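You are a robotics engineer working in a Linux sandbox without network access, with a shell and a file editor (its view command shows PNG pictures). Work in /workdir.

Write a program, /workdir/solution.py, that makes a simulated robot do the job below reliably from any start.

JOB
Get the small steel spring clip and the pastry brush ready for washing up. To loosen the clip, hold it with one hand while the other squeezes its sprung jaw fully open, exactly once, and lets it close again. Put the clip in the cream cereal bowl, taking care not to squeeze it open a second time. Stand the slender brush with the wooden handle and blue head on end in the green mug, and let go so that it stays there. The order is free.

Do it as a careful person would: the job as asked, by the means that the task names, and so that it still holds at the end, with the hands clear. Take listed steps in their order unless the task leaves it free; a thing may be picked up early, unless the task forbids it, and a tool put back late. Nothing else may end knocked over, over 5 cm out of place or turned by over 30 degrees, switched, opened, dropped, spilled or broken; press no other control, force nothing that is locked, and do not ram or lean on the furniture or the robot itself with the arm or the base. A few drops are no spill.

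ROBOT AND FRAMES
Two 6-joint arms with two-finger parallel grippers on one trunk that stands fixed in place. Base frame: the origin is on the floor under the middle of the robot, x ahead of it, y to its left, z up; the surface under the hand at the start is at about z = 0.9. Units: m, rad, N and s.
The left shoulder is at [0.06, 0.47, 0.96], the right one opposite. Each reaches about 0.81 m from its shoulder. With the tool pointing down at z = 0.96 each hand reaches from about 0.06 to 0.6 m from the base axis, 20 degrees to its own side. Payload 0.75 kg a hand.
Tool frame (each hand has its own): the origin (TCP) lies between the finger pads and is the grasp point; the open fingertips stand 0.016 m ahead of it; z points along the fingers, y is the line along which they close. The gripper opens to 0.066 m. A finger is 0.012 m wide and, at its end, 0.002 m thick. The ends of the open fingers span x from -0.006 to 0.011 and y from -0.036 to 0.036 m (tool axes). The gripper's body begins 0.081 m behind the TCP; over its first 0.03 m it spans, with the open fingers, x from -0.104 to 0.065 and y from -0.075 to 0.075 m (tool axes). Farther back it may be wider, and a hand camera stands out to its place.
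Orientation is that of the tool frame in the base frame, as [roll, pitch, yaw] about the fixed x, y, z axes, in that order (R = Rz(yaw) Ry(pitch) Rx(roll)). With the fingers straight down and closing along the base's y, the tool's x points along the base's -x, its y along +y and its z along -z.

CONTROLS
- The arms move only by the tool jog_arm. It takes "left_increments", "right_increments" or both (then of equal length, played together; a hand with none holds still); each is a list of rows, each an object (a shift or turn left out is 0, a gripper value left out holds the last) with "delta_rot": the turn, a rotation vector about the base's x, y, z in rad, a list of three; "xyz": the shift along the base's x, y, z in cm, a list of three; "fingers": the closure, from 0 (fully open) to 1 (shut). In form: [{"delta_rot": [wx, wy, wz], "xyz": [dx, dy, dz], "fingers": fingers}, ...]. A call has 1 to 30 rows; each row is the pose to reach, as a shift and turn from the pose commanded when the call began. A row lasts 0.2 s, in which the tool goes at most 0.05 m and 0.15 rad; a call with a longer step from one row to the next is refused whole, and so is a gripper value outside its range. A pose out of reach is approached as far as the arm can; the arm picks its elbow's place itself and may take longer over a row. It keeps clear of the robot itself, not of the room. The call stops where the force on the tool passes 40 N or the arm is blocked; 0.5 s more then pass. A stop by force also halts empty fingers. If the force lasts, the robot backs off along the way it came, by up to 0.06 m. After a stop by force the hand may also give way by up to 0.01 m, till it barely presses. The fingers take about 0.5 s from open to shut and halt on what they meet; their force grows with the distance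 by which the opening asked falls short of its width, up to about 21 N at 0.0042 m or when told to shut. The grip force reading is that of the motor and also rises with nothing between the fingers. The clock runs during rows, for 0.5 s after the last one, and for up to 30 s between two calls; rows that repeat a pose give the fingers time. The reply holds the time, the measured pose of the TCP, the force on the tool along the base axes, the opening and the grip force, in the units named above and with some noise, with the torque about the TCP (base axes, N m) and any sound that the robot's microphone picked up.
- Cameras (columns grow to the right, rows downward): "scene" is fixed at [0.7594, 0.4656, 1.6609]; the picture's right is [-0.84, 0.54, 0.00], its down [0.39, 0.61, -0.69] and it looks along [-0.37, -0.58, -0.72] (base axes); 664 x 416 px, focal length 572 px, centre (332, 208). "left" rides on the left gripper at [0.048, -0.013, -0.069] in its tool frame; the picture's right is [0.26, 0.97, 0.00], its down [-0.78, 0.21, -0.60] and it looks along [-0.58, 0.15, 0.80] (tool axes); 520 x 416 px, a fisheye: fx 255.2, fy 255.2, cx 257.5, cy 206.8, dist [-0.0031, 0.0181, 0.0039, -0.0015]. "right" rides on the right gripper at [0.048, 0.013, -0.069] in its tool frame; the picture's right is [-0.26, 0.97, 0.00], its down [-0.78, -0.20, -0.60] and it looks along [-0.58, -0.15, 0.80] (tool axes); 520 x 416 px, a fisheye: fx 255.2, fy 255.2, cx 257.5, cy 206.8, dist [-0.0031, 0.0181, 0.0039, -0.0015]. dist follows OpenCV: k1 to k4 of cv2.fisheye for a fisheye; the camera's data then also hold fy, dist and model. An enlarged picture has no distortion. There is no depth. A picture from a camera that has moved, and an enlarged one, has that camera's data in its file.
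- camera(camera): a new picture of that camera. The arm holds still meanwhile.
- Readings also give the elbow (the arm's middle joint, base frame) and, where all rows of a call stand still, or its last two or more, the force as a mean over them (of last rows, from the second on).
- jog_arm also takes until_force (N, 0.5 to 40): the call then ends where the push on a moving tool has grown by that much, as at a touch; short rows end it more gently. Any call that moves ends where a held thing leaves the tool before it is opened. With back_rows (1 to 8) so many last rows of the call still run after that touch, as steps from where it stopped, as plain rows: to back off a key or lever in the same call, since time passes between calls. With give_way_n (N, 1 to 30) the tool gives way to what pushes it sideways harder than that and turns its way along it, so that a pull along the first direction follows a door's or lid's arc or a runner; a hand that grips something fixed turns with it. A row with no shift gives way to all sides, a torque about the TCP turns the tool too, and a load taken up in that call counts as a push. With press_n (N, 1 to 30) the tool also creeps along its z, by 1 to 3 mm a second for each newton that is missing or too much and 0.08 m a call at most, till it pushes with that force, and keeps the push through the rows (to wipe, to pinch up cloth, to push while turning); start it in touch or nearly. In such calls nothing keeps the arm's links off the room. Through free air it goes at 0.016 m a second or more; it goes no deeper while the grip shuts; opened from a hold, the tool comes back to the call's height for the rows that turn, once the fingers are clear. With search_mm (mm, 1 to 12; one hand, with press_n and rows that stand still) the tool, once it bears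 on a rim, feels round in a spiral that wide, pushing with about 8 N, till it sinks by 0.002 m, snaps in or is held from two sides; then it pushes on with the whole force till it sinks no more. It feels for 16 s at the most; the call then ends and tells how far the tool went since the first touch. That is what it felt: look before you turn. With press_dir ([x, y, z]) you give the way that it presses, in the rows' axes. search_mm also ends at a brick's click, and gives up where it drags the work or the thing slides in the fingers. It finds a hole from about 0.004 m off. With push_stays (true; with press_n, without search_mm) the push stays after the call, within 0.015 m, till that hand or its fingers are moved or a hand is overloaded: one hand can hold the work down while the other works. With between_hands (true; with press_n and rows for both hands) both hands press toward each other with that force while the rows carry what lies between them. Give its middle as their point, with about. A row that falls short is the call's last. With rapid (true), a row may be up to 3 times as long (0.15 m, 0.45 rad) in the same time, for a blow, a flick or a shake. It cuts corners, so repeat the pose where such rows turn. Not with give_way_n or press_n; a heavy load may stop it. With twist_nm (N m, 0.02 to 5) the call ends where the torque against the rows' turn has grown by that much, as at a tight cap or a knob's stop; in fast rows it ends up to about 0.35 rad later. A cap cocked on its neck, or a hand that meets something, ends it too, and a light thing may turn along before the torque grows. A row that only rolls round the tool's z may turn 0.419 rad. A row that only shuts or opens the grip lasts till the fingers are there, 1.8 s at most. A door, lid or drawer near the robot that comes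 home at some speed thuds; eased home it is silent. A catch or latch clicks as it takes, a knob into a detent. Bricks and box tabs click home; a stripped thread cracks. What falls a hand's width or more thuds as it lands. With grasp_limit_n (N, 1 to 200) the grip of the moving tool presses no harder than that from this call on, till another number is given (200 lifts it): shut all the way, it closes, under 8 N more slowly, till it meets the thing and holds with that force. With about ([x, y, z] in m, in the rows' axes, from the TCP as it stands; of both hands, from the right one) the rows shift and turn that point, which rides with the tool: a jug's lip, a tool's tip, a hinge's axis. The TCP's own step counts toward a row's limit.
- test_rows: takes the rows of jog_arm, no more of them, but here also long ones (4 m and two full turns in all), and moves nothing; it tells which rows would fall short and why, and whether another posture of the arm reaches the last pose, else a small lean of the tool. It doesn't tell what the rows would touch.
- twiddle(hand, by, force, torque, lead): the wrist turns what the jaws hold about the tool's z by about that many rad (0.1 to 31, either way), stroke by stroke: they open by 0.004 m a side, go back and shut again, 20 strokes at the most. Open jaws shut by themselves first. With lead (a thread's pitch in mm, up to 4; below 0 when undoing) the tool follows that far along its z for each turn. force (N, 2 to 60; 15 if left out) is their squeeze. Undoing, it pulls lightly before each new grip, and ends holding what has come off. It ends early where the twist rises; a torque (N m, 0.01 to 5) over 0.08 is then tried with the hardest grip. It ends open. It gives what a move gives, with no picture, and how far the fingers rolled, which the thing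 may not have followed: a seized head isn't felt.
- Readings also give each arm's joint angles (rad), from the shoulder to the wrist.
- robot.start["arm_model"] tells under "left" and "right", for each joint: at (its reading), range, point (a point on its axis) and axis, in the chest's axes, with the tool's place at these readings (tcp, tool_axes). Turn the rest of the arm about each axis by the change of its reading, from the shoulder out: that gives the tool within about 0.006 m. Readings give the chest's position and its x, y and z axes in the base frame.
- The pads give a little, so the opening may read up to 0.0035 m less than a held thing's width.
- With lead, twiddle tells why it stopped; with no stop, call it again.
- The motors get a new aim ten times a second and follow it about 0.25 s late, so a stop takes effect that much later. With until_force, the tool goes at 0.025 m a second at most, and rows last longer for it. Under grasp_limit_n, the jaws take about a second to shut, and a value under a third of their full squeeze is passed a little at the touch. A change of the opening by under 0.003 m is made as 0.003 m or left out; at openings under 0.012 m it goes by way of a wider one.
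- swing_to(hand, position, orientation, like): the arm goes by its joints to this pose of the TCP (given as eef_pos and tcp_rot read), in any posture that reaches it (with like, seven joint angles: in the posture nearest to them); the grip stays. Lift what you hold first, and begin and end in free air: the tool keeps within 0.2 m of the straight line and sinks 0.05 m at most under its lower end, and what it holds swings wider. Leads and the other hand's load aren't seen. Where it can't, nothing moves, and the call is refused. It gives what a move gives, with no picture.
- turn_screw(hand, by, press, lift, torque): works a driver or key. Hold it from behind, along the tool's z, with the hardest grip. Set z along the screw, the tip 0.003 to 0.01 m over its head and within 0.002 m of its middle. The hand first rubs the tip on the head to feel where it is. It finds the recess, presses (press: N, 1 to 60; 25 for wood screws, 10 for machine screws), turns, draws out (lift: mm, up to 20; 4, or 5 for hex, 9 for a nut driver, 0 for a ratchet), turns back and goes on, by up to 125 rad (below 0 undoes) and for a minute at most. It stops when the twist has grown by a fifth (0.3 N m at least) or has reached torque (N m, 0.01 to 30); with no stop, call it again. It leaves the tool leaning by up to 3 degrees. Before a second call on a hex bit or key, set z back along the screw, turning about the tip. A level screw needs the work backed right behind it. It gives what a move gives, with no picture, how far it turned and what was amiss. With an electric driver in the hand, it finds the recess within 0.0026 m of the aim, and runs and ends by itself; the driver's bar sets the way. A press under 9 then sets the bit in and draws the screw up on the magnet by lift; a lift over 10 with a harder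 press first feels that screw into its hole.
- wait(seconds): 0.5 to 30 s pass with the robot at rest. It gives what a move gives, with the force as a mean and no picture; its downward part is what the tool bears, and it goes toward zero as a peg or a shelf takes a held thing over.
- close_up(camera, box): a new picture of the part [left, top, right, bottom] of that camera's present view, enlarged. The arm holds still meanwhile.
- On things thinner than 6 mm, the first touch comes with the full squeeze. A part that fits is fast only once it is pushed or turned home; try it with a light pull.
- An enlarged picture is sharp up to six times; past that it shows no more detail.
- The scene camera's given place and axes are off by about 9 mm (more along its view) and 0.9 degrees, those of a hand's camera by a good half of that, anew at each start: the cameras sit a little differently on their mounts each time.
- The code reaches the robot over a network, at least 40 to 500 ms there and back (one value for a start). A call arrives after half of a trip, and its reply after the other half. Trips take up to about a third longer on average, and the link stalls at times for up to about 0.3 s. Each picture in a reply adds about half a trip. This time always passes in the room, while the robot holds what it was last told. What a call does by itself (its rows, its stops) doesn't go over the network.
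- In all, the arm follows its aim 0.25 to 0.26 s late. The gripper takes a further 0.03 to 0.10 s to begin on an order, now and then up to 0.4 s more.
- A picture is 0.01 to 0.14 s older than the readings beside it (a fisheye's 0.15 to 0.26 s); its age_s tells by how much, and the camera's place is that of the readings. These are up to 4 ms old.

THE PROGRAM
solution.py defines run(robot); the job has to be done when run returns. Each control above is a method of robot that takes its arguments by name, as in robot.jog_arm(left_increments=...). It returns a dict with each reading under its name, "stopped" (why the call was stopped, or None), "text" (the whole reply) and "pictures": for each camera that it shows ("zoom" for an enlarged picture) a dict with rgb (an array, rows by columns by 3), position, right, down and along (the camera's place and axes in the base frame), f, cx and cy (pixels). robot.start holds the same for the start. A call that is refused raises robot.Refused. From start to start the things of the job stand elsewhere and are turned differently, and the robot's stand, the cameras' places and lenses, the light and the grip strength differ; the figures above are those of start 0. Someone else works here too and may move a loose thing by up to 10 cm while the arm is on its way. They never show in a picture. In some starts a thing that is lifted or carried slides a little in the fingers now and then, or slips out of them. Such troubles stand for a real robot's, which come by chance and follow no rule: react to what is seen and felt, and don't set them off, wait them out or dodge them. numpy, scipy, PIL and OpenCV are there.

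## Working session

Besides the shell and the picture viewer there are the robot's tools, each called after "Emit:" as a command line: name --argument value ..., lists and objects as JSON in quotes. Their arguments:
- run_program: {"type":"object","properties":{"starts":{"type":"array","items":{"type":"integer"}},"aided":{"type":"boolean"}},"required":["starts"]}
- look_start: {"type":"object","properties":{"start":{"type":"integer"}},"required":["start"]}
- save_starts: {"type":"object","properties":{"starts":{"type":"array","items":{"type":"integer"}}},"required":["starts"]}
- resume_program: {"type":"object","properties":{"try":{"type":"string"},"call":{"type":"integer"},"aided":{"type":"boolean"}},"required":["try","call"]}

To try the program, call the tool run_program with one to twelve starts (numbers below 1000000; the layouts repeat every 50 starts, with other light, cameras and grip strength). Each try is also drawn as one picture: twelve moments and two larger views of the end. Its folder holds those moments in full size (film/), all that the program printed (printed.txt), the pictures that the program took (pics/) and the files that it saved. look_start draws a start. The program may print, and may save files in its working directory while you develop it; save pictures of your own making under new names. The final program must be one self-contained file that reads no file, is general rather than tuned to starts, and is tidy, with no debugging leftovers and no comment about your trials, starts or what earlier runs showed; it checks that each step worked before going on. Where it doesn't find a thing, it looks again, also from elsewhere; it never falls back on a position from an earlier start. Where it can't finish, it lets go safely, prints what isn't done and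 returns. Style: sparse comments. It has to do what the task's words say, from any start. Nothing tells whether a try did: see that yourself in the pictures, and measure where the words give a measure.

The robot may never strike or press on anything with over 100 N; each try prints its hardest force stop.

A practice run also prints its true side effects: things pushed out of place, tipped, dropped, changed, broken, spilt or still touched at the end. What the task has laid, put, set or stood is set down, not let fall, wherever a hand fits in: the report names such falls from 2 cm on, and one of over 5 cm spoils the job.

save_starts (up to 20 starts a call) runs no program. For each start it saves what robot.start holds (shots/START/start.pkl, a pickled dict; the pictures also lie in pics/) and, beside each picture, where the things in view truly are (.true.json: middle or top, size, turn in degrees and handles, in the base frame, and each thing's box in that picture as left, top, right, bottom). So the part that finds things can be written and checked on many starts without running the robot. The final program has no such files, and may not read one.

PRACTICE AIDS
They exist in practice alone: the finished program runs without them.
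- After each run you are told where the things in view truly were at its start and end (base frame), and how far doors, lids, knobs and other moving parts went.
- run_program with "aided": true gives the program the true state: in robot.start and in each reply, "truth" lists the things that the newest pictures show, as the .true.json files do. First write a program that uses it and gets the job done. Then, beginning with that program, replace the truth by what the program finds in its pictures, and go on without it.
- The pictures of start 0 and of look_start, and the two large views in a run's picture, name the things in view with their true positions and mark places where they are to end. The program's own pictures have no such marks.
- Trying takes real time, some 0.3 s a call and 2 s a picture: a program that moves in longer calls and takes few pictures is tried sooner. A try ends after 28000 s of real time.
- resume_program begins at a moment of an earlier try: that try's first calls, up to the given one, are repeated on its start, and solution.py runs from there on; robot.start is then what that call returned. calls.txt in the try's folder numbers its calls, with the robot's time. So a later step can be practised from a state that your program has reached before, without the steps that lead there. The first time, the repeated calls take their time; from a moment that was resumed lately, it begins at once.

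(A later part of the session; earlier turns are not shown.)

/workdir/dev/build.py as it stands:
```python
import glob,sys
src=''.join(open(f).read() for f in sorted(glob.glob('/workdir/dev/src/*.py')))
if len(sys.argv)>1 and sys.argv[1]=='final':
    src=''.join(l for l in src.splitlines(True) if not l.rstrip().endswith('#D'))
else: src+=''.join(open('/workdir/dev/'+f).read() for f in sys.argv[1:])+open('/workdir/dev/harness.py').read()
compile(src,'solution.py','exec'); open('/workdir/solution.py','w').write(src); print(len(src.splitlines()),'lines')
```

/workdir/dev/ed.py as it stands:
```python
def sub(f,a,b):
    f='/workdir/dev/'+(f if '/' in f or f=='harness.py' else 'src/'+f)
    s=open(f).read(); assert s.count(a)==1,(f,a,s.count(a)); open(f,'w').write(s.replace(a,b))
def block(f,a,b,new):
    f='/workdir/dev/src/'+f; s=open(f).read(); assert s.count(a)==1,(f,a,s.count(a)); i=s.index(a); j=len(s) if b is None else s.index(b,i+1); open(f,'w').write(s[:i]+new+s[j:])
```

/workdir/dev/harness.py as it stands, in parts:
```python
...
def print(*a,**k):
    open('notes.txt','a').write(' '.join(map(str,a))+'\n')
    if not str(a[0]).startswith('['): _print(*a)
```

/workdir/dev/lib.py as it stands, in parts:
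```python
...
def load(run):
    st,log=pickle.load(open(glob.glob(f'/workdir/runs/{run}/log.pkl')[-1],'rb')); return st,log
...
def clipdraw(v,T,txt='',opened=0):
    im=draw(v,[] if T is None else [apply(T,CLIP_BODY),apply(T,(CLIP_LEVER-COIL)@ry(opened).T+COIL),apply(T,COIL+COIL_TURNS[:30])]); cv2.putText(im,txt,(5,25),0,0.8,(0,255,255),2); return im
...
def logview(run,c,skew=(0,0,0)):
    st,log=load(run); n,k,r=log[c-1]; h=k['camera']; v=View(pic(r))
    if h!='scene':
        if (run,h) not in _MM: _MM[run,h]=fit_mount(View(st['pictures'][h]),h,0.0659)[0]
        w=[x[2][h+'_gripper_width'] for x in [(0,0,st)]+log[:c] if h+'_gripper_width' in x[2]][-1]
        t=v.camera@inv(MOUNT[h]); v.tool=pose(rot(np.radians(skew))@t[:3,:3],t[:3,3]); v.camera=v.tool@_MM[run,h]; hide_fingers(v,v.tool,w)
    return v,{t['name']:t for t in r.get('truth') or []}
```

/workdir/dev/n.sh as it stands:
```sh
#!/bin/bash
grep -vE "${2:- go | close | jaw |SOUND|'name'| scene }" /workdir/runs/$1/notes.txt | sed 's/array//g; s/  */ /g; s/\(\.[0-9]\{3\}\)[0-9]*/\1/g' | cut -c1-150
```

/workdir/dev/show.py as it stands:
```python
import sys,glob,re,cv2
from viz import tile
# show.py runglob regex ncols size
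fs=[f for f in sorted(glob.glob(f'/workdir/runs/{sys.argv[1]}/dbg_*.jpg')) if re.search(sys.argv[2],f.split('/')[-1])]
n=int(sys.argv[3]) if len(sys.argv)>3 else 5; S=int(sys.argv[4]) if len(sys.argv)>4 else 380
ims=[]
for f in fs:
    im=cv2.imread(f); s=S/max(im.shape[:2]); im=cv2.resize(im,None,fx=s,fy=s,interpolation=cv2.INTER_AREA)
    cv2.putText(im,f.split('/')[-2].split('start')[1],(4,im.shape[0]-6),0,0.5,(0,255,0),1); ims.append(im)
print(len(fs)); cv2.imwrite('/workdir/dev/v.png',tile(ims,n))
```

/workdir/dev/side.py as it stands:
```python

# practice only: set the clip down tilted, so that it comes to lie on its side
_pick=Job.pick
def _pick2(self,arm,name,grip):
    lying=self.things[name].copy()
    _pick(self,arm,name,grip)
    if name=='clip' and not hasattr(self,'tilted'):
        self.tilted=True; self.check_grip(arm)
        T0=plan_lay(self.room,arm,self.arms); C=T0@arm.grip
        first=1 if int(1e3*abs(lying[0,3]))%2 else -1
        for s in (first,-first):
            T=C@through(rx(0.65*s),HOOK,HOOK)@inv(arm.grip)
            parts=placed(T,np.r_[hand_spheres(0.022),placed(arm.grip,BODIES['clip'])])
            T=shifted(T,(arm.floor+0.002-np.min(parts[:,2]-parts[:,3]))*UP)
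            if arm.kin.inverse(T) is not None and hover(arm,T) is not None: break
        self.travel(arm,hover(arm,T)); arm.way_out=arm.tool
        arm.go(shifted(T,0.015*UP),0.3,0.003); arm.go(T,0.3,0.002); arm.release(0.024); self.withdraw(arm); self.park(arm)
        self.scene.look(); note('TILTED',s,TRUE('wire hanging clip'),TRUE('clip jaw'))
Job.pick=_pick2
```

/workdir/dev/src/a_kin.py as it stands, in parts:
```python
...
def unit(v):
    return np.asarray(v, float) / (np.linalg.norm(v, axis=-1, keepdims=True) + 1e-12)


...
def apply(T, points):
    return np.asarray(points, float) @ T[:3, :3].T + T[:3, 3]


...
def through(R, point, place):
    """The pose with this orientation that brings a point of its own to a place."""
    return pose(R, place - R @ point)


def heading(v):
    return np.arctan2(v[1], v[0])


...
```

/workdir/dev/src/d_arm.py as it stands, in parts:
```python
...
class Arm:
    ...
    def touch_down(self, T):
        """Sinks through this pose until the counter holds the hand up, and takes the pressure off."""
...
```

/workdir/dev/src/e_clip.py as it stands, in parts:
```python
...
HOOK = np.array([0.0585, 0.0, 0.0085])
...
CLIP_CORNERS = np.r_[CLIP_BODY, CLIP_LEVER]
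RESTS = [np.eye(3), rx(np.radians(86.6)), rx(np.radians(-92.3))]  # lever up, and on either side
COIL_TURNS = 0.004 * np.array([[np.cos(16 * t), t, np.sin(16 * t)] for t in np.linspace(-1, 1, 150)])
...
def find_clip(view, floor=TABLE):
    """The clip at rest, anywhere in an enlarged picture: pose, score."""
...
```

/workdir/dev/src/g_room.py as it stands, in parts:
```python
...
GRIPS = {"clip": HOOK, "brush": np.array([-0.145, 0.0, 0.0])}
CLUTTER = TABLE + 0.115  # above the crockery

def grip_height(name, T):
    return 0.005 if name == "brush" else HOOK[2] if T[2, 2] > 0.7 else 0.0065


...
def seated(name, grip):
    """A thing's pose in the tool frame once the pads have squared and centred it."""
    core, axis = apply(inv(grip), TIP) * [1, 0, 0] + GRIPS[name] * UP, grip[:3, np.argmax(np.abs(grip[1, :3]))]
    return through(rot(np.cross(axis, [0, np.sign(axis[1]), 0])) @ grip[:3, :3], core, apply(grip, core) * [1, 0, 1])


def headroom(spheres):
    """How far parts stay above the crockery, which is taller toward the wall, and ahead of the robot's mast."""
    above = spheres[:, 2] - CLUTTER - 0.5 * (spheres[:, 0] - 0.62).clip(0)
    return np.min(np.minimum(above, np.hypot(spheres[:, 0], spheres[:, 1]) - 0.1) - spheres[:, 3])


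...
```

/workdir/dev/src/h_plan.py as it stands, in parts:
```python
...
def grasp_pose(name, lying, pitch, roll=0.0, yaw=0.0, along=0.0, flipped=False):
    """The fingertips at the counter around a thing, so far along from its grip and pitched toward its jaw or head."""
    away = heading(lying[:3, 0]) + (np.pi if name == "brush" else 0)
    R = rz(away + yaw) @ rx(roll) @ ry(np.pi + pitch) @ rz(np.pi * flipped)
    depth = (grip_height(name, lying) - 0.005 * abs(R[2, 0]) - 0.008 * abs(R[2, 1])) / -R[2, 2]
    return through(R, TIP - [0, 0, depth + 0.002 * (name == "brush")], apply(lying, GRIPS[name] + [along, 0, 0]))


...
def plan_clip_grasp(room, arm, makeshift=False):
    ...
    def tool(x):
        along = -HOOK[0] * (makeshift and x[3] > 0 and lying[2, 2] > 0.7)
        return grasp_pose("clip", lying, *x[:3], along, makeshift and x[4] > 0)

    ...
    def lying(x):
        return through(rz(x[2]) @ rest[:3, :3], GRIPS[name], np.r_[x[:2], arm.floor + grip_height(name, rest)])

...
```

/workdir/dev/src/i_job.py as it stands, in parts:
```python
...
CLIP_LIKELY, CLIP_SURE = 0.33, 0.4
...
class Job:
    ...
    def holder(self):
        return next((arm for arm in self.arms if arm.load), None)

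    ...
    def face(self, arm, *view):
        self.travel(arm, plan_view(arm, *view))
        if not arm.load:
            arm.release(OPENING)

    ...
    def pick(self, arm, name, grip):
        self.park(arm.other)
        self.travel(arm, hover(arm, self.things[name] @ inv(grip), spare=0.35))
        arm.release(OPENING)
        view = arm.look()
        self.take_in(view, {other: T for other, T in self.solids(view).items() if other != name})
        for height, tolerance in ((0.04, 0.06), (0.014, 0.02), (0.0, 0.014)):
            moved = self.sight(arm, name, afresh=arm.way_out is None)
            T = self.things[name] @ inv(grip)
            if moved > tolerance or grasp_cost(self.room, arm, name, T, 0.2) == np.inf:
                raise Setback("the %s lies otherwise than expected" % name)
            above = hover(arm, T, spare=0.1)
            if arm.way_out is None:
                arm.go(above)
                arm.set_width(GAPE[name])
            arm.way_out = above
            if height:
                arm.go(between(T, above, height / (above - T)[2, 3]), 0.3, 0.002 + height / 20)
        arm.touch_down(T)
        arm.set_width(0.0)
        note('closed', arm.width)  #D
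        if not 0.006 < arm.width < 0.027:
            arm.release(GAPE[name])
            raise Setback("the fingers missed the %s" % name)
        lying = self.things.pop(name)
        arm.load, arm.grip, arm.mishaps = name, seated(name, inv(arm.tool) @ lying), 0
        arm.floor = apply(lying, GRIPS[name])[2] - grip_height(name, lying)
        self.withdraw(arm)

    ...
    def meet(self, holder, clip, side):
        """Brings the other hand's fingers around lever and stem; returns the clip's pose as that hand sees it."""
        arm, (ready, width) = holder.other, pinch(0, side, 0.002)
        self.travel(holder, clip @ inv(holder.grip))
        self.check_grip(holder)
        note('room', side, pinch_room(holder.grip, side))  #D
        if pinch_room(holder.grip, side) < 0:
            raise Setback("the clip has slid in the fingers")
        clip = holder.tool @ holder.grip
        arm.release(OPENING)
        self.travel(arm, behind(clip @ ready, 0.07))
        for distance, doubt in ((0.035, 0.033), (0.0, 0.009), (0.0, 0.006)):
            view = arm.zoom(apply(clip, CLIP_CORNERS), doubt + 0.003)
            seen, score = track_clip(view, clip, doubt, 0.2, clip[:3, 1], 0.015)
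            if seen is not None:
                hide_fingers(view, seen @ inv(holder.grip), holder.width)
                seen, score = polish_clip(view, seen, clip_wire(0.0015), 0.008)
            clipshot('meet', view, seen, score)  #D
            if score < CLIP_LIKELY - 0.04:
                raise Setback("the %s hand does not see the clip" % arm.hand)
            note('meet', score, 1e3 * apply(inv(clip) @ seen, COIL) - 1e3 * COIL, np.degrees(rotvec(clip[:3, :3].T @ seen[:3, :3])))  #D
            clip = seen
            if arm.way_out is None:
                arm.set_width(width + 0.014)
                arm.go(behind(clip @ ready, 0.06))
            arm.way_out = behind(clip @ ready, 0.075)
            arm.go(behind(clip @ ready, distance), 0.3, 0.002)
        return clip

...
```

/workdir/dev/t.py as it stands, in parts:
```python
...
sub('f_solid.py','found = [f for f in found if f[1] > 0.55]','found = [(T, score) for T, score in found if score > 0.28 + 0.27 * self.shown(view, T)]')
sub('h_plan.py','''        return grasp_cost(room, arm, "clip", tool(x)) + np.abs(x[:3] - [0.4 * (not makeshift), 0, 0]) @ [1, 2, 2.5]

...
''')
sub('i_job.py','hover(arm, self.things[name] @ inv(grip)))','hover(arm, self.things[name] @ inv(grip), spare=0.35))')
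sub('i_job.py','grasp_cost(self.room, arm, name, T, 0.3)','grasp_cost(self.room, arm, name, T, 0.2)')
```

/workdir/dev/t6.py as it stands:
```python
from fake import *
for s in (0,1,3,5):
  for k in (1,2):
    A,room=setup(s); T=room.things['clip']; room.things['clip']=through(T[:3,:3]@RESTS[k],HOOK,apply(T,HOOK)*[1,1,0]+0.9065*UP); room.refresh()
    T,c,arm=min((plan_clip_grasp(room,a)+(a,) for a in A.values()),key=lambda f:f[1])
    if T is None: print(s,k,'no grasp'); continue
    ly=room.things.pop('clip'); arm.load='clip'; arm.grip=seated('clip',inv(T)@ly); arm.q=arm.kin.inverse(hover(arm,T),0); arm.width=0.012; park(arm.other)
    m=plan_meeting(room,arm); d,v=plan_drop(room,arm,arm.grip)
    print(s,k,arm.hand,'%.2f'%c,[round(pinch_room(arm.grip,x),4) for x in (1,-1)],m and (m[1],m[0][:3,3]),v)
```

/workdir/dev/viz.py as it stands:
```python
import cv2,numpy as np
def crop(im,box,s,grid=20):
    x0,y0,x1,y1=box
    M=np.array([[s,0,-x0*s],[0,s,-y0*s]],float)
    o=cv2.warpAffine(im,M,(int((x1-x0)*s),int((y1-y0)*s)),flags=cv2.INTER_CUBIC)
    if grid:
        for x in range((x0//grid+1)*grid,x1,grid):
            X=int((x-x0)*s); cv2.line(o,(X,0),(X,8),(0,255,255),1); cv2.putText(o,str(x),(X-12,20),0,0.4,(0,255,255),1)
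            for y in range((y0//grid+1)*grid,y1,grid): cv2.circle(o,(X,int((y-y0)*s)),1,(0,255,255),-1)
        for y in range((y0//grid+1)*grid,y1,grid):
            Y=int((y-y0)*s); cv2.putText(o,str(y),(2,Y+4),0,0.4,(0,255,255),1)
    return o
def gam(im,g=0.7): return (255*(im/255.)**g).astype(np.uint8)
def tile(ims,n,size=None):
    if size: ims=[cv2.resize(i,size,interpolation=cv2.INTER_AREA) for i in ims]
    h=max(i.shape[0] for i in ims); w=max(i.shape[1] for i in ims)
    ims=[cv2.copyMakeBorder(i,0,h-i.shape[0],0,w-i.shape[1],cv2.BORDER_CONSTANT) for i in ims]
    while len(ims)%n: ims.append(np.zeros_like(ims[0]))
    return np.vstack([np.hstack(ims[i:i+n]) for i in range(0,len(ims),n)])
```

```bash
cd /workdir/dev && cat > /tmp/e1.py <<'EOF'
from ed import *
sub('e_clip.py','''RESTS = [np.eye(3), rx(np.radians(86.6)), rx(np.radians(-92.3))]  # lever up, and on either side''',
 '''RESTS = [np.eye(3), rx(1.511), rx(-1.611), ry(-0.864) @ rx(np.pi)]  # lever up, on either side, and on the lever''')
sub('g_room.py','''0.005 if name == "brush" else HOOK[2] if T[2, 2] > 0.7 else 0.0065''','''0.005 if name == "brush" else np.max((HOOK - CLIP_CORNERS) @ T[2, :3]) + 0.0004''')
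sub('g_room.py','''CLUTTER = ''','''STEMS = {"clip": unit([1.0, 0.0, 0.147]), "brush": unit([-1.0, 0.0, 0.0])}  # toward the end that is gripped
CLUTTER = ''')
block('g_room.py','    core, axis = apply(inv(grip), TIP)','\n\ndef headroom','''    core, normals = apply(inv(grip), TIP) * [1, 0, 0] + GRIPS[name] * UP, [[0, 1, 0], np.cross(STEMS[name], [0, 1, 0])]
    axis = max(normals @ grip[:3, :3].T, key=lambda normal: abs(normal[1]))
    return through(rot(np.cross(axis, [0, np.sign(axis[1]), 0])) @ grip[:3, :3], core, apply(grip, core) * [1, 0, 1])
''')
sub('g_room.py','core, normals = ','core, faces = '); sub('g_room.py','max(normals @ grip[:3, :3].T, key=lambda normal: abs(normal[1]))','max(faces @ grip[:3, :3].T, key=lambda face: abs(face[1]))')
sub('h_plan.py','''    away = heading(lying[:3, 0]) + (np.pi if name == "brush" else 0)
    R = rz(away + yaw) @''','''    R = rz(heading(lying[:3, :3] @ STEMS[name]) + yaw) @''')
sub('h_plan.py','depth = (grip_height(name, lying) - 0.005','depth = (min(grip_height(name, lying), 0.009) - 0.005')
sub('h_plan.py','''        along = -HOOK[0] * (makeshift and x[3] > 0 and lying[2, 2] > 0.7)
''','''        along = -HOOK[0] if makeshift and x[3] > 0 and lying[2, 2] > 0.7 else -0.0075 * abs(lying[2, 1])
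''')
sub('i_job.py','''        arm.touch_down(T)
''','''        if grip_height(name, self.things[name]) < 0.02:
            arm.touch_down(T)
        else:
            arm.go(T, 0.25, 0.002)
''')
sub('i_job.py','if score < CLIP_LIKELY - 0.04:','if score < CLIP_SURE - 0.03 * holder.mishaps:')
EOF
PYTHONPATH=. python /tmp/e1.py; export OMP_NUM_THREADS=1 OPENBLAS_NUM_THREADS=1
sed -i 's/for k in (1,2):/for k in (0,1,2,3):/; s/+0.9065\*UP/+(0.9+grip_height("clip",RESTS[k]))*UP/' t6.py; python t6.py > /tmp/o1 &
cat > t7.py <<'EOF'
from lib import *
import lib
st,log=load('015_start30'); lib.load=lambda r:(st,log); ims=[]
for c,sk in ((102,(0,0,0)),(104,(0,0,0)),(111,(0.9,1.5,0)),(205,(-2.9,1.9,0)),(214,(-2.9,1.9,0)),(397,(1.8,2.3,0)),(401,(1.8,2.3,0)),(406,(1.8,2.3,0))):
    v,tr=logview('015_start30',c,sk); T,s=find_clip(v); print(c,s,T[2],np.degrees(np.arcsin(T[2,0])),tr.get('wire hanging clip'))
    im=clipdraw(v,T,'%d %.2f'%(c,s)); ims.append(cv2.resize(im,None,fx=400/max(im.shape),fy=400/max(im.shape),interpolation=cv2.INTER_AREA))
cv2.imwrite('v.png',tile(ims,4))
EOF
python t7.py; wait; cat /tmp/o1
```

```text
102 0.5227623 [ 0.76  0.13 -0.63  0.92] 49.64497791337119 {'name': 'wire hanging clip', 'centre': [0.401, -0.199, 0.933], 'size': [0.016, 0.032, 0.085], 'yaw': -40.0, 'tilt': 62, 'foot_top_z': [0.898, 0.968]}
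104 0.5178027 [ 0.74  0.15 -0.66  0.91] 47.752840269127006 {'name': 'wire hanging clip', 'centre': [0.401, -0.199, 0.933], 'size': [0.016, 0.032, 0.085], 'yaw': -40.0, 'tilt': 62, 'foot_top_z': [0.898, 0.968]}
111 0.46174005 [ 0.77  0.13 -0.63  0.92] 49.94237370736797 {'name': 'wire hanging clip', 'centre': [0.401, -0.199, 0.933], 'size': [0.016, 0.032, 0.085], 'yaw': -40.0, 'tilt': 62, 'foot_top_z': [0.898, 0.968]}
205 0.5156263 [ 0.8   0.1  -0.59  0.93] 52.95570214448185 {'name': 'wire hanging clip', 'centre': [0.401, -0.199, 0.933], 'size': [0.016, 0.032, 0.085], 'yaw': -40.0, 'tilt': 62, 'foot_top_z': [0.898, 0.968]}
214 0.37612393 [-0.12  0.02  0.99  0.91] -6.9690934659693005 {'name': 'wire hanging clip', 'centre': [0.401, -0.199, 0.933], 'size': [0.016, 0.032, 0.085], 'yaw': -40.0, 'tilt': 62, 'foot_top_z': [0.898, 0.968]}
397 0.5279549 [ 0.75  0.17 -0.63  0.92] 48.94888787568066 {'name': 'wire hanging clip', 'centre': [0.401, -0.199, 0.933], 'size': [0.016, 0.032, 0.085], 'yaw': -40.0, 'tilt': 62, 'foot_top_z': [0.898, 0.968]}
401 0.38938436 [-0.29 -0.03  0.96  0.9 ] -17.01996258998855 {'name': 'wire hanging clip', 'centre': [0.401, -0.199, 0.933], 'size': [0.016, 0.032, 0.085], 'yaw': -40.0, 'tilt': 62, 'foot_top_z': [0.898, 0.968]}
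406 0.44509652 [ 0.74  0.07 -0.67  0.92] 47.85229312530766 {'name': 'wire hanging clip', 'centre': [0.401, -0.199, 0.933], 'size': [0.016, 0.032, 0.085], 'yaw': -40.0, 'tilt': 62, 'foot_top_z': [0.898, 0.968]}
0 0 left 0.32 [np.float64(0.0106), np.float64(0.0102)] (1, array([0.39, 0.03, 1.04])) 4.7987995702314015
0 1 left 0.03 [np.float64(0.0043), np.float64(-0.0325)] (1, array([0.36, 0.06, 1.06])) 4.553457028036664
0 2 left 0.36 [np.float64(-0.0427), np.float64(0.004)] (-1, array([0.42, 0.05, 1.14])) 4.472729273077585
0 3 left 0.04 [np.float64(0.0106), np.float64(0.0104)] (-1, array([0.38, 0.02, 1.04])) 3.924465986049836
1 0 left 0.94 [np.float64(0.0113), np.float64(0.0109)] (1, array([0.35, 0.03, 1.04])) 5.738326651322056
1 1 left 0.86 [np.float64(0.0045), np.float64(-0.0428)] (1, array([0.35, 0.04, 1.1 ])) 5.9128344456425275
1 2 left 0.82 [np.float64(-0.0435), np.float64(0.0042)] (-1, array([0.37, 0.03, 1.11])) 5.540058830142642
1 3 left 0.78 [np.float64(0.0117), np.float64(0.0115)] (-1, array([0.34, 0.07, 1.06])) 4.646303215843168
3 0 left 1.62 [np.float64(0.0109), np.float64(0.0105)] (1, array([0.31, 0.  , 1.04])) 3.7756487365785807
3 1 left 1.32 [np.float64(0.0045), np.float64(-0.0428)] (1, array([ 0.3 , -0.03,  1.11])) 3.380060356493819
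3 2 left 1.15 [np.float64(-0.0457), np.float64(0.0038)] (-1, array([ 0.31, -0.02,  1.1 ])) 3.3901553233432185
3 3 left 0.20 [np.float64(0.0109), np.float64(0.0106)] (-1, array([ 0.32, -0.  ,  1.04])) 3.963804423331103
5 0 left 0.96 [np.float64(0.0106), np.float64(0.0101)] (1, array([ 0.36, -0.2 ,  1.04])) 4.0726469714902
5 1 left 0.96 [np.float64(0.0046), np.float64(-0.0405)] (1, array([ 0.36, -0.19,  1.09])) 3.3164510470366886
5 2 left 0.97 [np.float64(-0.0439), np.float64(0.0045)] (-1, array([ 0.32, -0.1 ,  1.1 ])) 3.6226492107335586
5 3 left 0.13 [np.float64(0.0106), np.float64(0.0103)] (-1, array([ 0.36, -0.2 ,  1.03])) 4.048736816808313
```

View /workdir/dev/v.png

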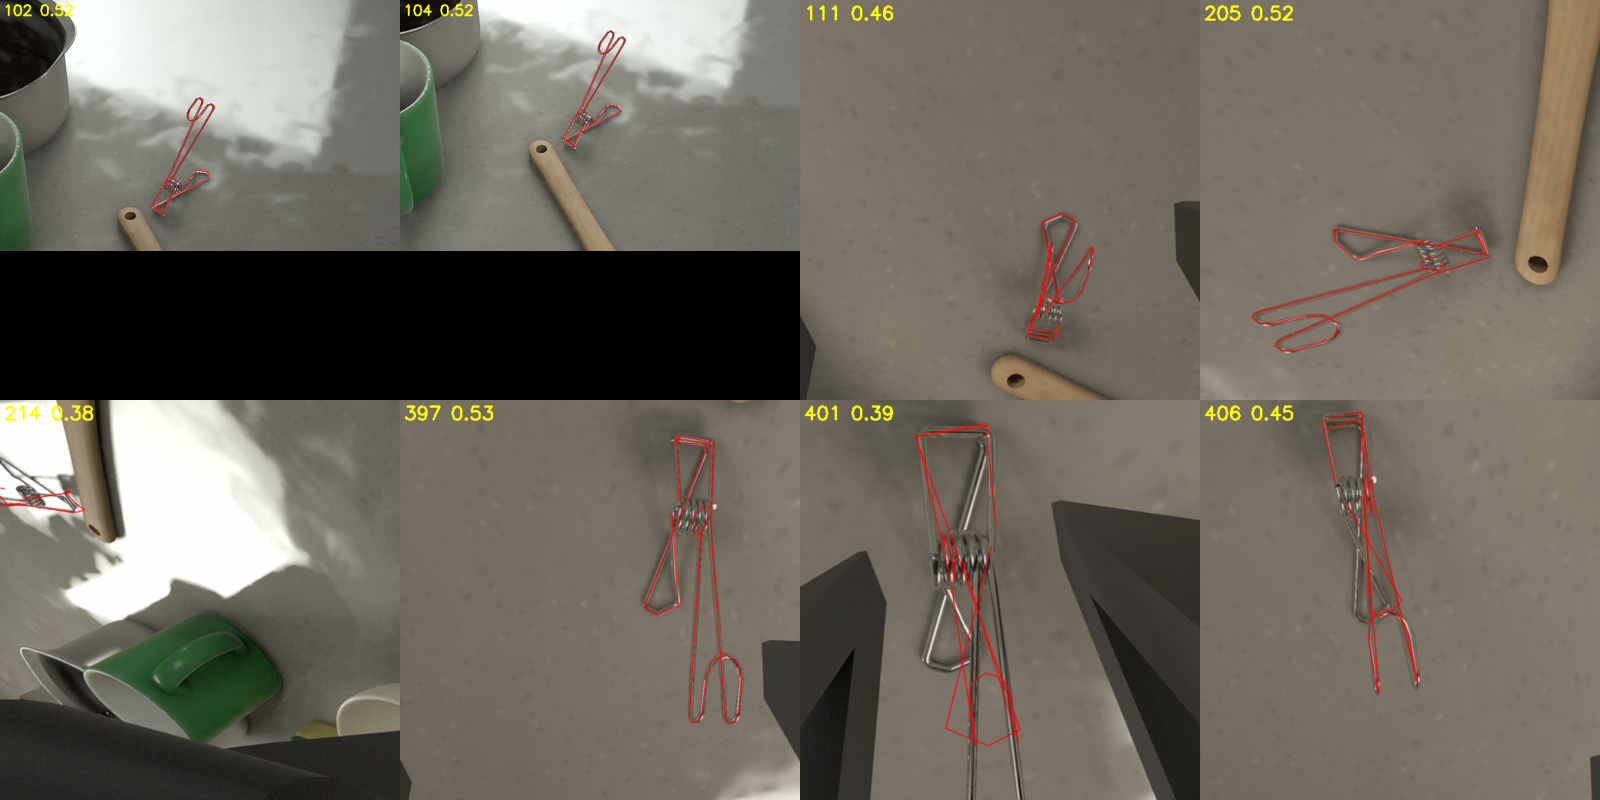

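```bash
cd /workdir/dev && sed -i 's/ry(-0.864) @ rx(np.pi)\]/ry(-0.864) @ rx(2.94)]/' src/e_clip.py && python build.py side.py; sed -n 95,102p /workdir/runs/015_start30/calls.txt | cut -c1-150
```

```text
1902 lines
95 218.5 s jog_arm
96 218.6 s camera
97 218.9 s close_up
98 223.5 s jog_arm
99 223.6 s camera
100 223.8 s close_up
101 225.2 s camera
102 225.7 s close_up
```

Emit:
run_program --starts '[30,34,35,37,38,40]' --aided true

```text
start 30: the program ran to its end; ended at 326 s after 147 calls; force stops 0; side effects: none; picture: runs/016_start30/film.png
truly, at the start (base frame, m): wire hanging clip middle [0.379, 0.195, 0.906], turned -128.0 degrees; clip jaw middle [0.36, 0.21, 0.925], turned to -20.0 degrees (shut -20.0, open 24.0); used cereal bowl middle [0.633, 0.08, 0.934], turned 11.0 degrees; oil brush middle [0.389, -0.078, 0.906], turned 119.0 degrees; used mug middle [0.535, -0.125, 0.947], turned 110.0 degrees; burnt milk pan middle [0.565, -0.35, 0.949], turned -82.0 degrees; used teaspoon middle [0.56, 0.26, 0.907], turned -10.0 degrees
truly, at the end (base frame, m): wire hanging clip middle [0.655, 0.071, 0.928], turned 158.0 degrees; clip jaw middle [0.627, 0.077, 0.915], turned to -20.0 degrees (shut -20.0, open 24.0); used cereal bowl middle [0.633, 0.08, 0.934], turned 11.0 degrees; oil brush middle [0.567, -0.12, 1.005], turned -137.0 degrees; dial middle [0.565, -0.56, 0.948], turned to 0.0 degrees (shut 0.0, open 355.0); burnt milk pan middle [0.565, -0.35, 0.949], turned -82.0 degrees; kitchen timer middle [0.565, -0.56, 0.917], turned -90.0 degrees
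truly, parts that move: clip jaw turns from -20 (shut) to 24 (open) degrees: -20 at the start, -20 to 24 on the way, -20 at the end; dial turns from 0 (shut) to 355 (open) degrees: 0 at the start, 0 to 0 on the way, 0 at the end; cutlery unit drawer slides from 0 (shut) to 565 (open) mm: 0 at the start, 0 to 0 on the way, 0 at the end
Done.

start 34: the program ran to its end; ended at 442 s after 196 calls; force stops 0; side effects: none; picture: runs/016_start34/film.png
truly, at the start (base frame, m): wire hanging clip middle [0.443, 0.115, 0.906], turned -117.0 degrees; clip jaw middle [0.421, 0.126, 0.925], turned to -20.0 degrees (shut -20.0, open 24.0); used cereal bowl middle [0.619, 0.102, 0.934], turned 33.0 degrees; oil brush middle [0.317, 0.002, 0.906], turned 126.0 degrees; mug top [0.54, -0.09, 0.907], turned -143.0 degrees; used mug middle [0.526, -0.101, 0.947], turned -143.0 degrees; burnt milk pan middle [0.565, -0.35, 0.949], turned -82.0 degrees; used teaspoon middle [0.56, 0.26, 0.907], turned -10.0 degrees; cutlery unit drawer middle [0.498, 0.17, 0.777], slid to 0.0 (shut 0.0, open 0.565)
truly, at the end (base frame, m): wire hanging clip middle [0.645, 0.104, 0.926], turned -174.0 degrees; clip jaw middle [0.617, 0.095, 0.915], turned to -20.0 degrees (shut -20.0, open 24.0); used cereal bowl middle [0.629, 0.099, 0.934], turned 48.0 degrees; oil brush middle [0.378, -0.244, 0.906], turned 32.0 degrees; mug top [0.54, -0.09, 0.907], turned -143.0 degrees; dial middle [0.565, -0.56, 0.948], turned to 0.0 degrees (shut 0.0, open 355.0); burnt milk pan middle [0.565, -0.35, 0.949], turned -82.0 degrees; kitchen timer middle [0.565, -0.56, 0.917], turned -90.0 degrees
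truly, parts that move: clip jaw turns from -20 (shut) to 24 (open) degrees: -20 at the start, -20 to 24 on the way, -20 at the end; cutlery unit drawer slides from 0 (shut) to 565 (open) mm: 0 at the start, 0 to 0 on the way, 0 at the end; dial turns from 0 (shut) to 355 (open) degrees: 0 at the start, 0 to 0 on the way, 0 at the end; soap pump slides from 0 (shut) to 11 (open) mm: -0 at the start, -0 to -0 on the way, -0 at the end
Setback: the clip lies otherwise than expected.
Setback: the bowl is farther than expected.
Setback: the brush has left the right hand.
Setback: the left hand does not see the brush.
Setback: the left hand does not see the brush.
Setback: the left hand does not see the brush.
Setback: the left hand does not see the brush.
Setback: the left hand does not see the brush.
Setback: the brush has left the right hand.
Done.

start 35: the program ran to its end; ended at 322 s after 145 calls; force stops 0; side effects: none; picture: runs/016_start35/film.png
truly, at the start (base frame, m): wire hanging clip middle [0.303, 0.126, 0.906], turned 143.0 degrees; clip jaw middle [0.317, 0.145, 0.925], turned to -20.0 degrees (shut -20.0, open 24.0); used cereal bowl middle [0.595, 0.012, 0.934], turned -158.0 degrees; oil brush middle [0.254, -0.21, 0.906], turned -98.0 degrees; mug top [0.521, -0.202, 0.907], turned 166.0 degrees; used mug middle [0.504, -0.198, 0.947], turned 166.0 degrees; used teaspoon middle [0.56, 0.16, 0.907], turned -10.0 degrees; cutlery unit drawer middle [0.498, 0.07, 0.777], slid to 0.0 (shut 0.0, open 0.565)
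truly, at the end (base frame, m): wire hanging clip middle [0.601, 0.013, 0.941], turned -131.0 degrees; clip jaw middle [0.595, 0.004, 0.912], turned to -20.0 degrees (shut -20.0, open 24.0); used cereal bowl middle [0.595, 0.012, 0.934], turned -158.0 degrees; oil brush middle [0.555, -0.2, 1.006], turned -174.0 degrees; mug top [0.521, -0.202, 0.907], turned 166.0 degrees; burnt milk pan middle [0.565, -0.45, 0.949], turned -82.0 degrees; dial middle [0.565, -0.66, 0.948], turned to 0.0 degrees (shut 0.0, open 355.0); used mug middle [0.504, -0.198, 0.947], turned 166.0 degrees; kitchen timer middle [0.565, -0.66, 0.917], turned -90.0 degrees
truly, parts that move: clip jaw turns from -20 (shut) to 24 (open) degrees: -20 at the start, -20 to 24 on the way, -20 at the end; cutlery unit drawer slides from 0 (shut) to 565 (open) mm: 0 at the start, 0 to 0 on the way, 0 at the end; dial turns from 0 (shut) to 355 (open) degrees: 0 at the start, 0 to 0 on the way, 0 at the end
Done.

start 37: the program ran to its end; ended at 346 s after 153 calls; force stops 0; side effects: none; picture: runs/016_start37/film.png
truly, at the start (base frame, m): wire hanging clip middle [0.408, 0.194, 0.906], turned 12.0 degrees; clip jaw middle [0.414, 0.17, 0.925], turned to -20.0 degrees (shut -20.0, open 24.0); used cereal bowl middle [0.563, 0.165, 0.934], turned 172.0 degrees; oil brush middle [0.362, -0.052, 0.906], turned 125.0 degrees; mug top [0.539, -0.022, 0.907], turned 164.0 degrees; dial middle [0.565, -0.51, 0.948], turned to 0.0 degrees (shut 0.0, open 355.0); kitchen timer middle [0.565, -0.51, 0.917], turned -90.0 degrees; used mug middle [0.522, -0.017, 0.947], turned 164.0 degrees; used teaspoon middle [0.56, 0.31, 0.907], turned -10.0 degrees; burnt milk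 pan middle [0.565, -0.3, 0.949], turned -82.0 degrees; kettle lid middle [0.644, -0.697, 1.115], turned to -0.0 degrees (shut 0.0, open 82.0); cutlery unit drawer middle [0.498, 0.22, 0.777], slid to 0.0 (shut 0.0, open 0.565)
truly, at the end (base frame, m): wire hanging clip middle [0.556, 0.176, 0.924], turned -73.0 degrees; clip jaw middle [0.571, 0.15, 0.915], turned to -20.0 degrees (shut -20.0, open 24.0); used cereal bowl middle [0.563, 0.165, 0.934], turned 172.0 degrees; oil brush middle [0.556, 0.004, 0.998], turned -120.0 degrees; mug top [0.539, -0.022, 0.907], turned 164.0 degrees; dial middle [0.565, -0.51, 0.948], turned to 0.0 degrees (shut 0.0, open 355.0); kitchen timer middle [0.565, -0.51, 0.917], turned -90.0 degrees; burnt milk pan middle [0.565, -0.3, 0.949], turned -82.0 degrees; used teaspoon middle [0.56, 0.31, 0.907], turned -10.0 degrees
truly, parts that move: clip jaw turns from -20 (shut) to 24 (open) degrees: -20 at the start, -20 to 24 on the way, -20 at the end; dial turns from 0 (shut) to 355 (open) degrees: 0 at the start, 0 to 0 on the way, 0 at the end; kettle lid turns from 0 (shut) to 82 (open) degrees: -0 at the start, -0 to -0 on the way, -0 at the end; cutlery unit drawer slides from 0 (shut) to 565 (open) mm: 0 at the start, 0 to 0 on the way, 0 at the end
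Done.

start 38: the program ran to its end; ended at 381 s after 151 calls; force stops 0; side effects: none; picture: runs/016_start38/film.png
truly, at the start (base frame, m): wire hanging clip middle [0.412, 0.186, 0.906], turned 21.0 degrees; clip jaw middle [0.421, 0.163, 0.925], turned to -20.0 degrees (shut -20.0, open 24.0); used cereal bowl middle [0.584, 0.087, 0.934], turned -158.0 degrees; oil brush middle [0.362, -0.006, 0.906], turned -40.0 degrees; dial middle [0.615, -0.56, 0.948], turned to 0.0 degrees (shut 0.0, open 355.0); kitchen timer middle [0.615, -0.56, 0.917], turned -90.0 degrees; burnt milk pan middle [0.615, -0.35, 0.949], turned -82.0 degrees; used mug middle [0.549, -0.104, 0.947], turned 46.0 degrees
truly, at the end (base frame, m): wire hanging clip middle [0.589, 0.07, 0.928], turned -63.0 degrees; clip jaw middle [0.576, 0.095, 0.914], turned to -20.0 degrees (shut -20.0, open 24.0); used cereal bowl middle [0.584, 0.087, 0.934], turned -158.0 degrees; oil brush middle [0.556, -0.09, 1.004], turned -126.0 degrees; mug top [0.536, -0.117, 0.907], turned 46.0 degrees; dial middle [0.615, -0.56, 0.948], turned to 0.0 degrees (shut 0.0, open 355.0); kitchen timer middle [0.615, -0.56, 0.917], turned -90.0 degrees; burnt milk pan middle [0.615, -0.35, 0.949], turned -82.0 degrees
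truly, parts that move: clip jaw turns from -20 (shut) to 24 (open) degrees: -20 at the start, -20 to 24 on the way, -20 at the end; dial turns from 0 (shut) to 355 (open) degrees: 0 at the start, 0 to 0 on the way, 0 at the end; cutlery unit drawer slides from 0 (shut) to 565 (open) mm: 0 at the start, 0 to 0 on the way, 0 at the end
Setback: the brush is not where it was.
Done.

start 40: the program ran to its end; ended at 361 s after 160 calls; force stops 0; side effects: none; picture: runs/016_start40/film.png
truly, at the start (base frame, m): wire hanging clip middle [0.464, 0.232, 0.906], turned 106.0 degrees; clip jaw middle [0.487, 0.239, 0.925], turned to -20.0 degrees (shut -20.0, open 24.0); used cereal bowl middle [0.587, 0.005, 0.934], turned -176.0 degrees; oil brush middle [0.383, -0.156, 0.906], turned 79.0 degrees; mug top [0.596, -0.163, 0.907], turned 171.0 degrees; used mug middle [0.578, -0.16, 0.947], turned 171.0 degrees; used teaspoon middle [0.61, 0.21, 0.907], turned -10.0 degrees; cutlery unit drawer middle [0.548, 0.12, 0.777], slid to 0.0 (shut 0.0, open 0.565)
truly, at the end (base frame, m): wire hanging clip middle [0.594, 0.001, 0.941], turned -24.0 degrees; clip jaw middle [0.591, 0.004, 0.91], turned to -20.0 degrees (shut -20.0, open 24.0); used cereal bowl middle [0.587, 0.005, 0.934], turned -176.0 degrees; oil brush middle [0.621, -0.145, 0.997], turned -144.0 degrees; mug top [0.596, -0.163, 0.907], turned 171.0 degrees; burnt milk pan middle [0.615, -0.4, 0.949], turned -82.0 degrees; dial middle [0.615, -0.61, 0.948], turned to 0.0 degrees (shut 0.0, open 355.0)
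truly, parts that move: clip jaw turns from -20 (shut) to 24 (open) degrees: -20 at the start, -20 to 24 on the way, -20 at the end; cutlery unit drawer slides from 0 (shut) to 565 (open) mm: 0 at the start, 0 to 0 on the way, 0 at the end; dial turns from 0 (shut) to 355 (open) degrees: 0 at the start, 0 to 0 on the way, 0 at the end
Setback: the left hand does not see the brush.
Setback: the left hand does not see the brush.
Done.
```

```bash
cd /workdir/dev && ./n.sh 016_start34 | tail -52; python show.py 016_start34 'watch|stood' 4 400; cp v.png v1.png; ./n.sh 016_start40 | tail -22; python show.py 016_start40 'watch|stood' 4 400
```

```text
[55 131s] update clip [ 0.776 0.872 -0.729] [ 3.353 -0.539 0.678]
[57 135s] update clip [ 0.302 -0.063 -0.883] [ 3.582 -1.108 0.388]
[61 142s] closed 0.012
[63 147s] grip 0.551 0.012 [-2.759 -0.116 6.262] [ 87.082 -11.312 24.823]
[66 159s] grip 0.494 0.012 [-1.666 -0.235 5.798] [87.91 -8.062 26.647]
[66 159s] room -1 0.005
[68 168s] meet 0.424 [-16.736 2.843 -6.653] [ 0.3 -0.017 -1.02 ]
[72 175s] meet 0.532 [ 0.271 -0.787 -0.322] [ 0.958 0.439 -0.908]
[74 179s] meet 0.519 [ 0.618 1.378 -1.277] [ 0.46 -0.19 -0.167]
[85 197s] full 0.014
[94 218s] grip 0.482 0.012 [-1.528 -0.119 6.516] [87.867 -5.811 27.142]
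[97 232s] update bowl [ 6.41 -15.21 -0.467] [-0.262 -0.003 -0.142]
[98 232s] grip 0.543 0.012 [-1.754 -0.142 6.999] [86.911 -4.815 26.659]
Setback: the bowl is farther than expected.
[99 232s] grip 0.543 0.012 [-1.771 -0.121 7.254] [86.948 -4.327 26.478]
[101 243s] update bowl [-0.425 0.181 0.102] [-0.405 0.04 -0.033]
[102 243s] grip 0.568 0.011 [-1.876 -0.04 7.202] [86.843 -4.202 26.361]
[105 250s] update bowl [ 0.684 0.729 -0.053] [-0.568 -0.221 0.391]
[106 250s] grip 0.553 0.011 [-1.108 -0.389 7.801] [86.326 -2.311 27.135]
[107 256s] drop [-0.001 0.001 0.036]
[113 268s] update bowl [-1.451 -2.44 2.165] [-0.424 -0.778 -0.561]
[114 268s] take brush False right -0.055
[119 287s] update brush [ 7.535 -11.352 10.369] [-1.847 -1.269 -3.181]
[124 296s] update brush [ 1.901 -3.463 -1.482] [-1.478 -0.613 0.177]
[126 298s] update brush [-0.131 -0.915 -1.19 ] [-1.07 -0.589 0.058]
[131 306s] closed 0.015
[132 309s] STOPPED stopped in row 6 (right hand): the held thing left the tool; the commanded pose is now the measured one
Setback: the brush has left the right hand.
[133 309s] survey None {'bowl': ([0.615, 0.121, 0.9 ]), 'mug': ([ 0.535, -0.07 , 0.9 ]), 'brush': ([0.241, 0.104, 0.901])} None
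[133 309s] take brush False right -0.075
[137 319s] update brush [ 9.964 -10.133 12.331] [-1.86 -1.281 -2.596]
[142 328s] update brush [ 0.728 -3.748 -2.346] [-1.024 -0.291 0.104]
[144 331s] update brush [-0.106 -1.086 -1.187] [-1.05 -0.449 0.154]
[149 339s] closed 0.015
[154 354s] update mug [ 5.89 -21.931 -0.465] [-0.136 0.407 1.071]
Setback: the left hand does not see the brush.
[161 367s] update mug [ 0.188 1.947 -0.265] [-0.392 0.437 -1.291]
Setback: the left hand does not see the brush.
[168 381s] update mug [ 0.136 -0.779 -2.374] [-0.097 0.25 -1.829]
Setback: the left hand does not see the brush.
[175 395s] update mug [ 0.541 -0.677 -1.498] [ 0.397 0.327 -0.029]
Setback: the left hand does not see the brush.
[182 409s] update mug [0.351 1.884 4.437] [-0.422 0.04 -0.037]
Setback: the left hand does not see the brush.
[185 422s] STOPPED stopped in row 29 (right hand): the held thing left the tool; the commanded pose is now the measured one
Setback: the brush has left the right hand.
[188 427s] stood 0.349 [ 1.453 -13.859 24.813] [ 0.206 -0.09 -0.974] ('TRUE tip', ([ -74.32 , -100.466, 8.668]), 0, [0.9, 0.911])
[190 427s] stood 0.319 [-4.96 -6.565 -4.258] [ 0.531 -0.147 -0.835] ('TRUE tip', ([ -74.32 , -100.466, 8.668]), 0, [0.9, 0.911])
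[193 435s] stood 0.167 [ 11.148 -26.966 10.875] [ 0.492 0.021 -0.871] ('TRUE tip', ([ -74.32 , -100.466, 8.668]), 0, [0.9, 0.911])
[195 435s] stood 0.641 [-11.244 -44.013 26.095] [ 0.411 -0.466 -0.784] ('TRUE tip', ([ -74.32 , -100.466, 8.668]), 0, [0.9, 0.911])
Done.
[196 442s] cpu 125.736
9
[94 230s] grip 0.627 0.010 [ 2.815 -1.145 3.263] [-88.39 -5.831 -29.243]
[95 236s] drop [-0.002 0.002 0.037]
[101 252s] update bowl [-0.802 -1.855 -0.054] [-0.977 -1.267 -0.089]
[102 252s] take brush False right -0.062
[107 270s] update brush [ -3.661 -10.159 15.254] [-1.035 0.133 -3.002]
[111 277s] update brush [ 4.624 -2.588 -2.128] [-0.943 -0.019 -0.558]
[114 281s] update brush [ 1.482 -1.087 -2.214] [-1.398 0.219 -0.147]
[118 288s] closed 0.015
[124 305s] update mug [ 0.367 -8.917 2.153] [ 0.025 -0.167 0.18 ]
Setback: the left hand does not see the brush.
[131 319s] update mug [0.041 0.663 0.509] [-0.174 -0.16 1.063]
Setback: the left hand does not see the brush.
[138 332s] update mug [-0.519 -0.251 -0.934] [ 0.128 -0.221 1.075]
[140 332s] watch [ 6.491 -6.595 132.605] [ 4.572 0.563 -0.402] ('TRUE tip', ([ 5.661, -3.79 , 135.243]), 78, [1.034, 1.238])
[144 337s] update mug [ 8.25 -8.454 -9.077] [0.164 0.079 0.56 ]
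[146 337s] watch [ -1.165 4.174 116.281] [-0.457 0.53 -0.012] ('TRUE tip', ([ -2.217, 2.011, 118.904]), 78, [1.017, 1.222])
[151 344s] low ('TRUE tip', ([-4.687, 2.609, 18.056]), 77, [0.915, 1.12])
[152 344s] update mug [-0.358 0.671 0.626] [ 0.234 -0.092 -0.075]
[157 354s] stood 0.974 [ 80.745 -81.192 11.424] [-0.05 -0.567 -0.822] ('TRUE tip', ([-20.651, -14.565, 10.651]), 58, [0.906, 1.088])
[159 354s] stood 0.865 [-0.342 15.075 38.031] [-0.395 -0.067 -0.916] ('TRUE tip', ([-20.651, -14.565, 10.651]), 58, [0.906, 1.088])
Done.
[160 361s] cpu 87.451
8
```

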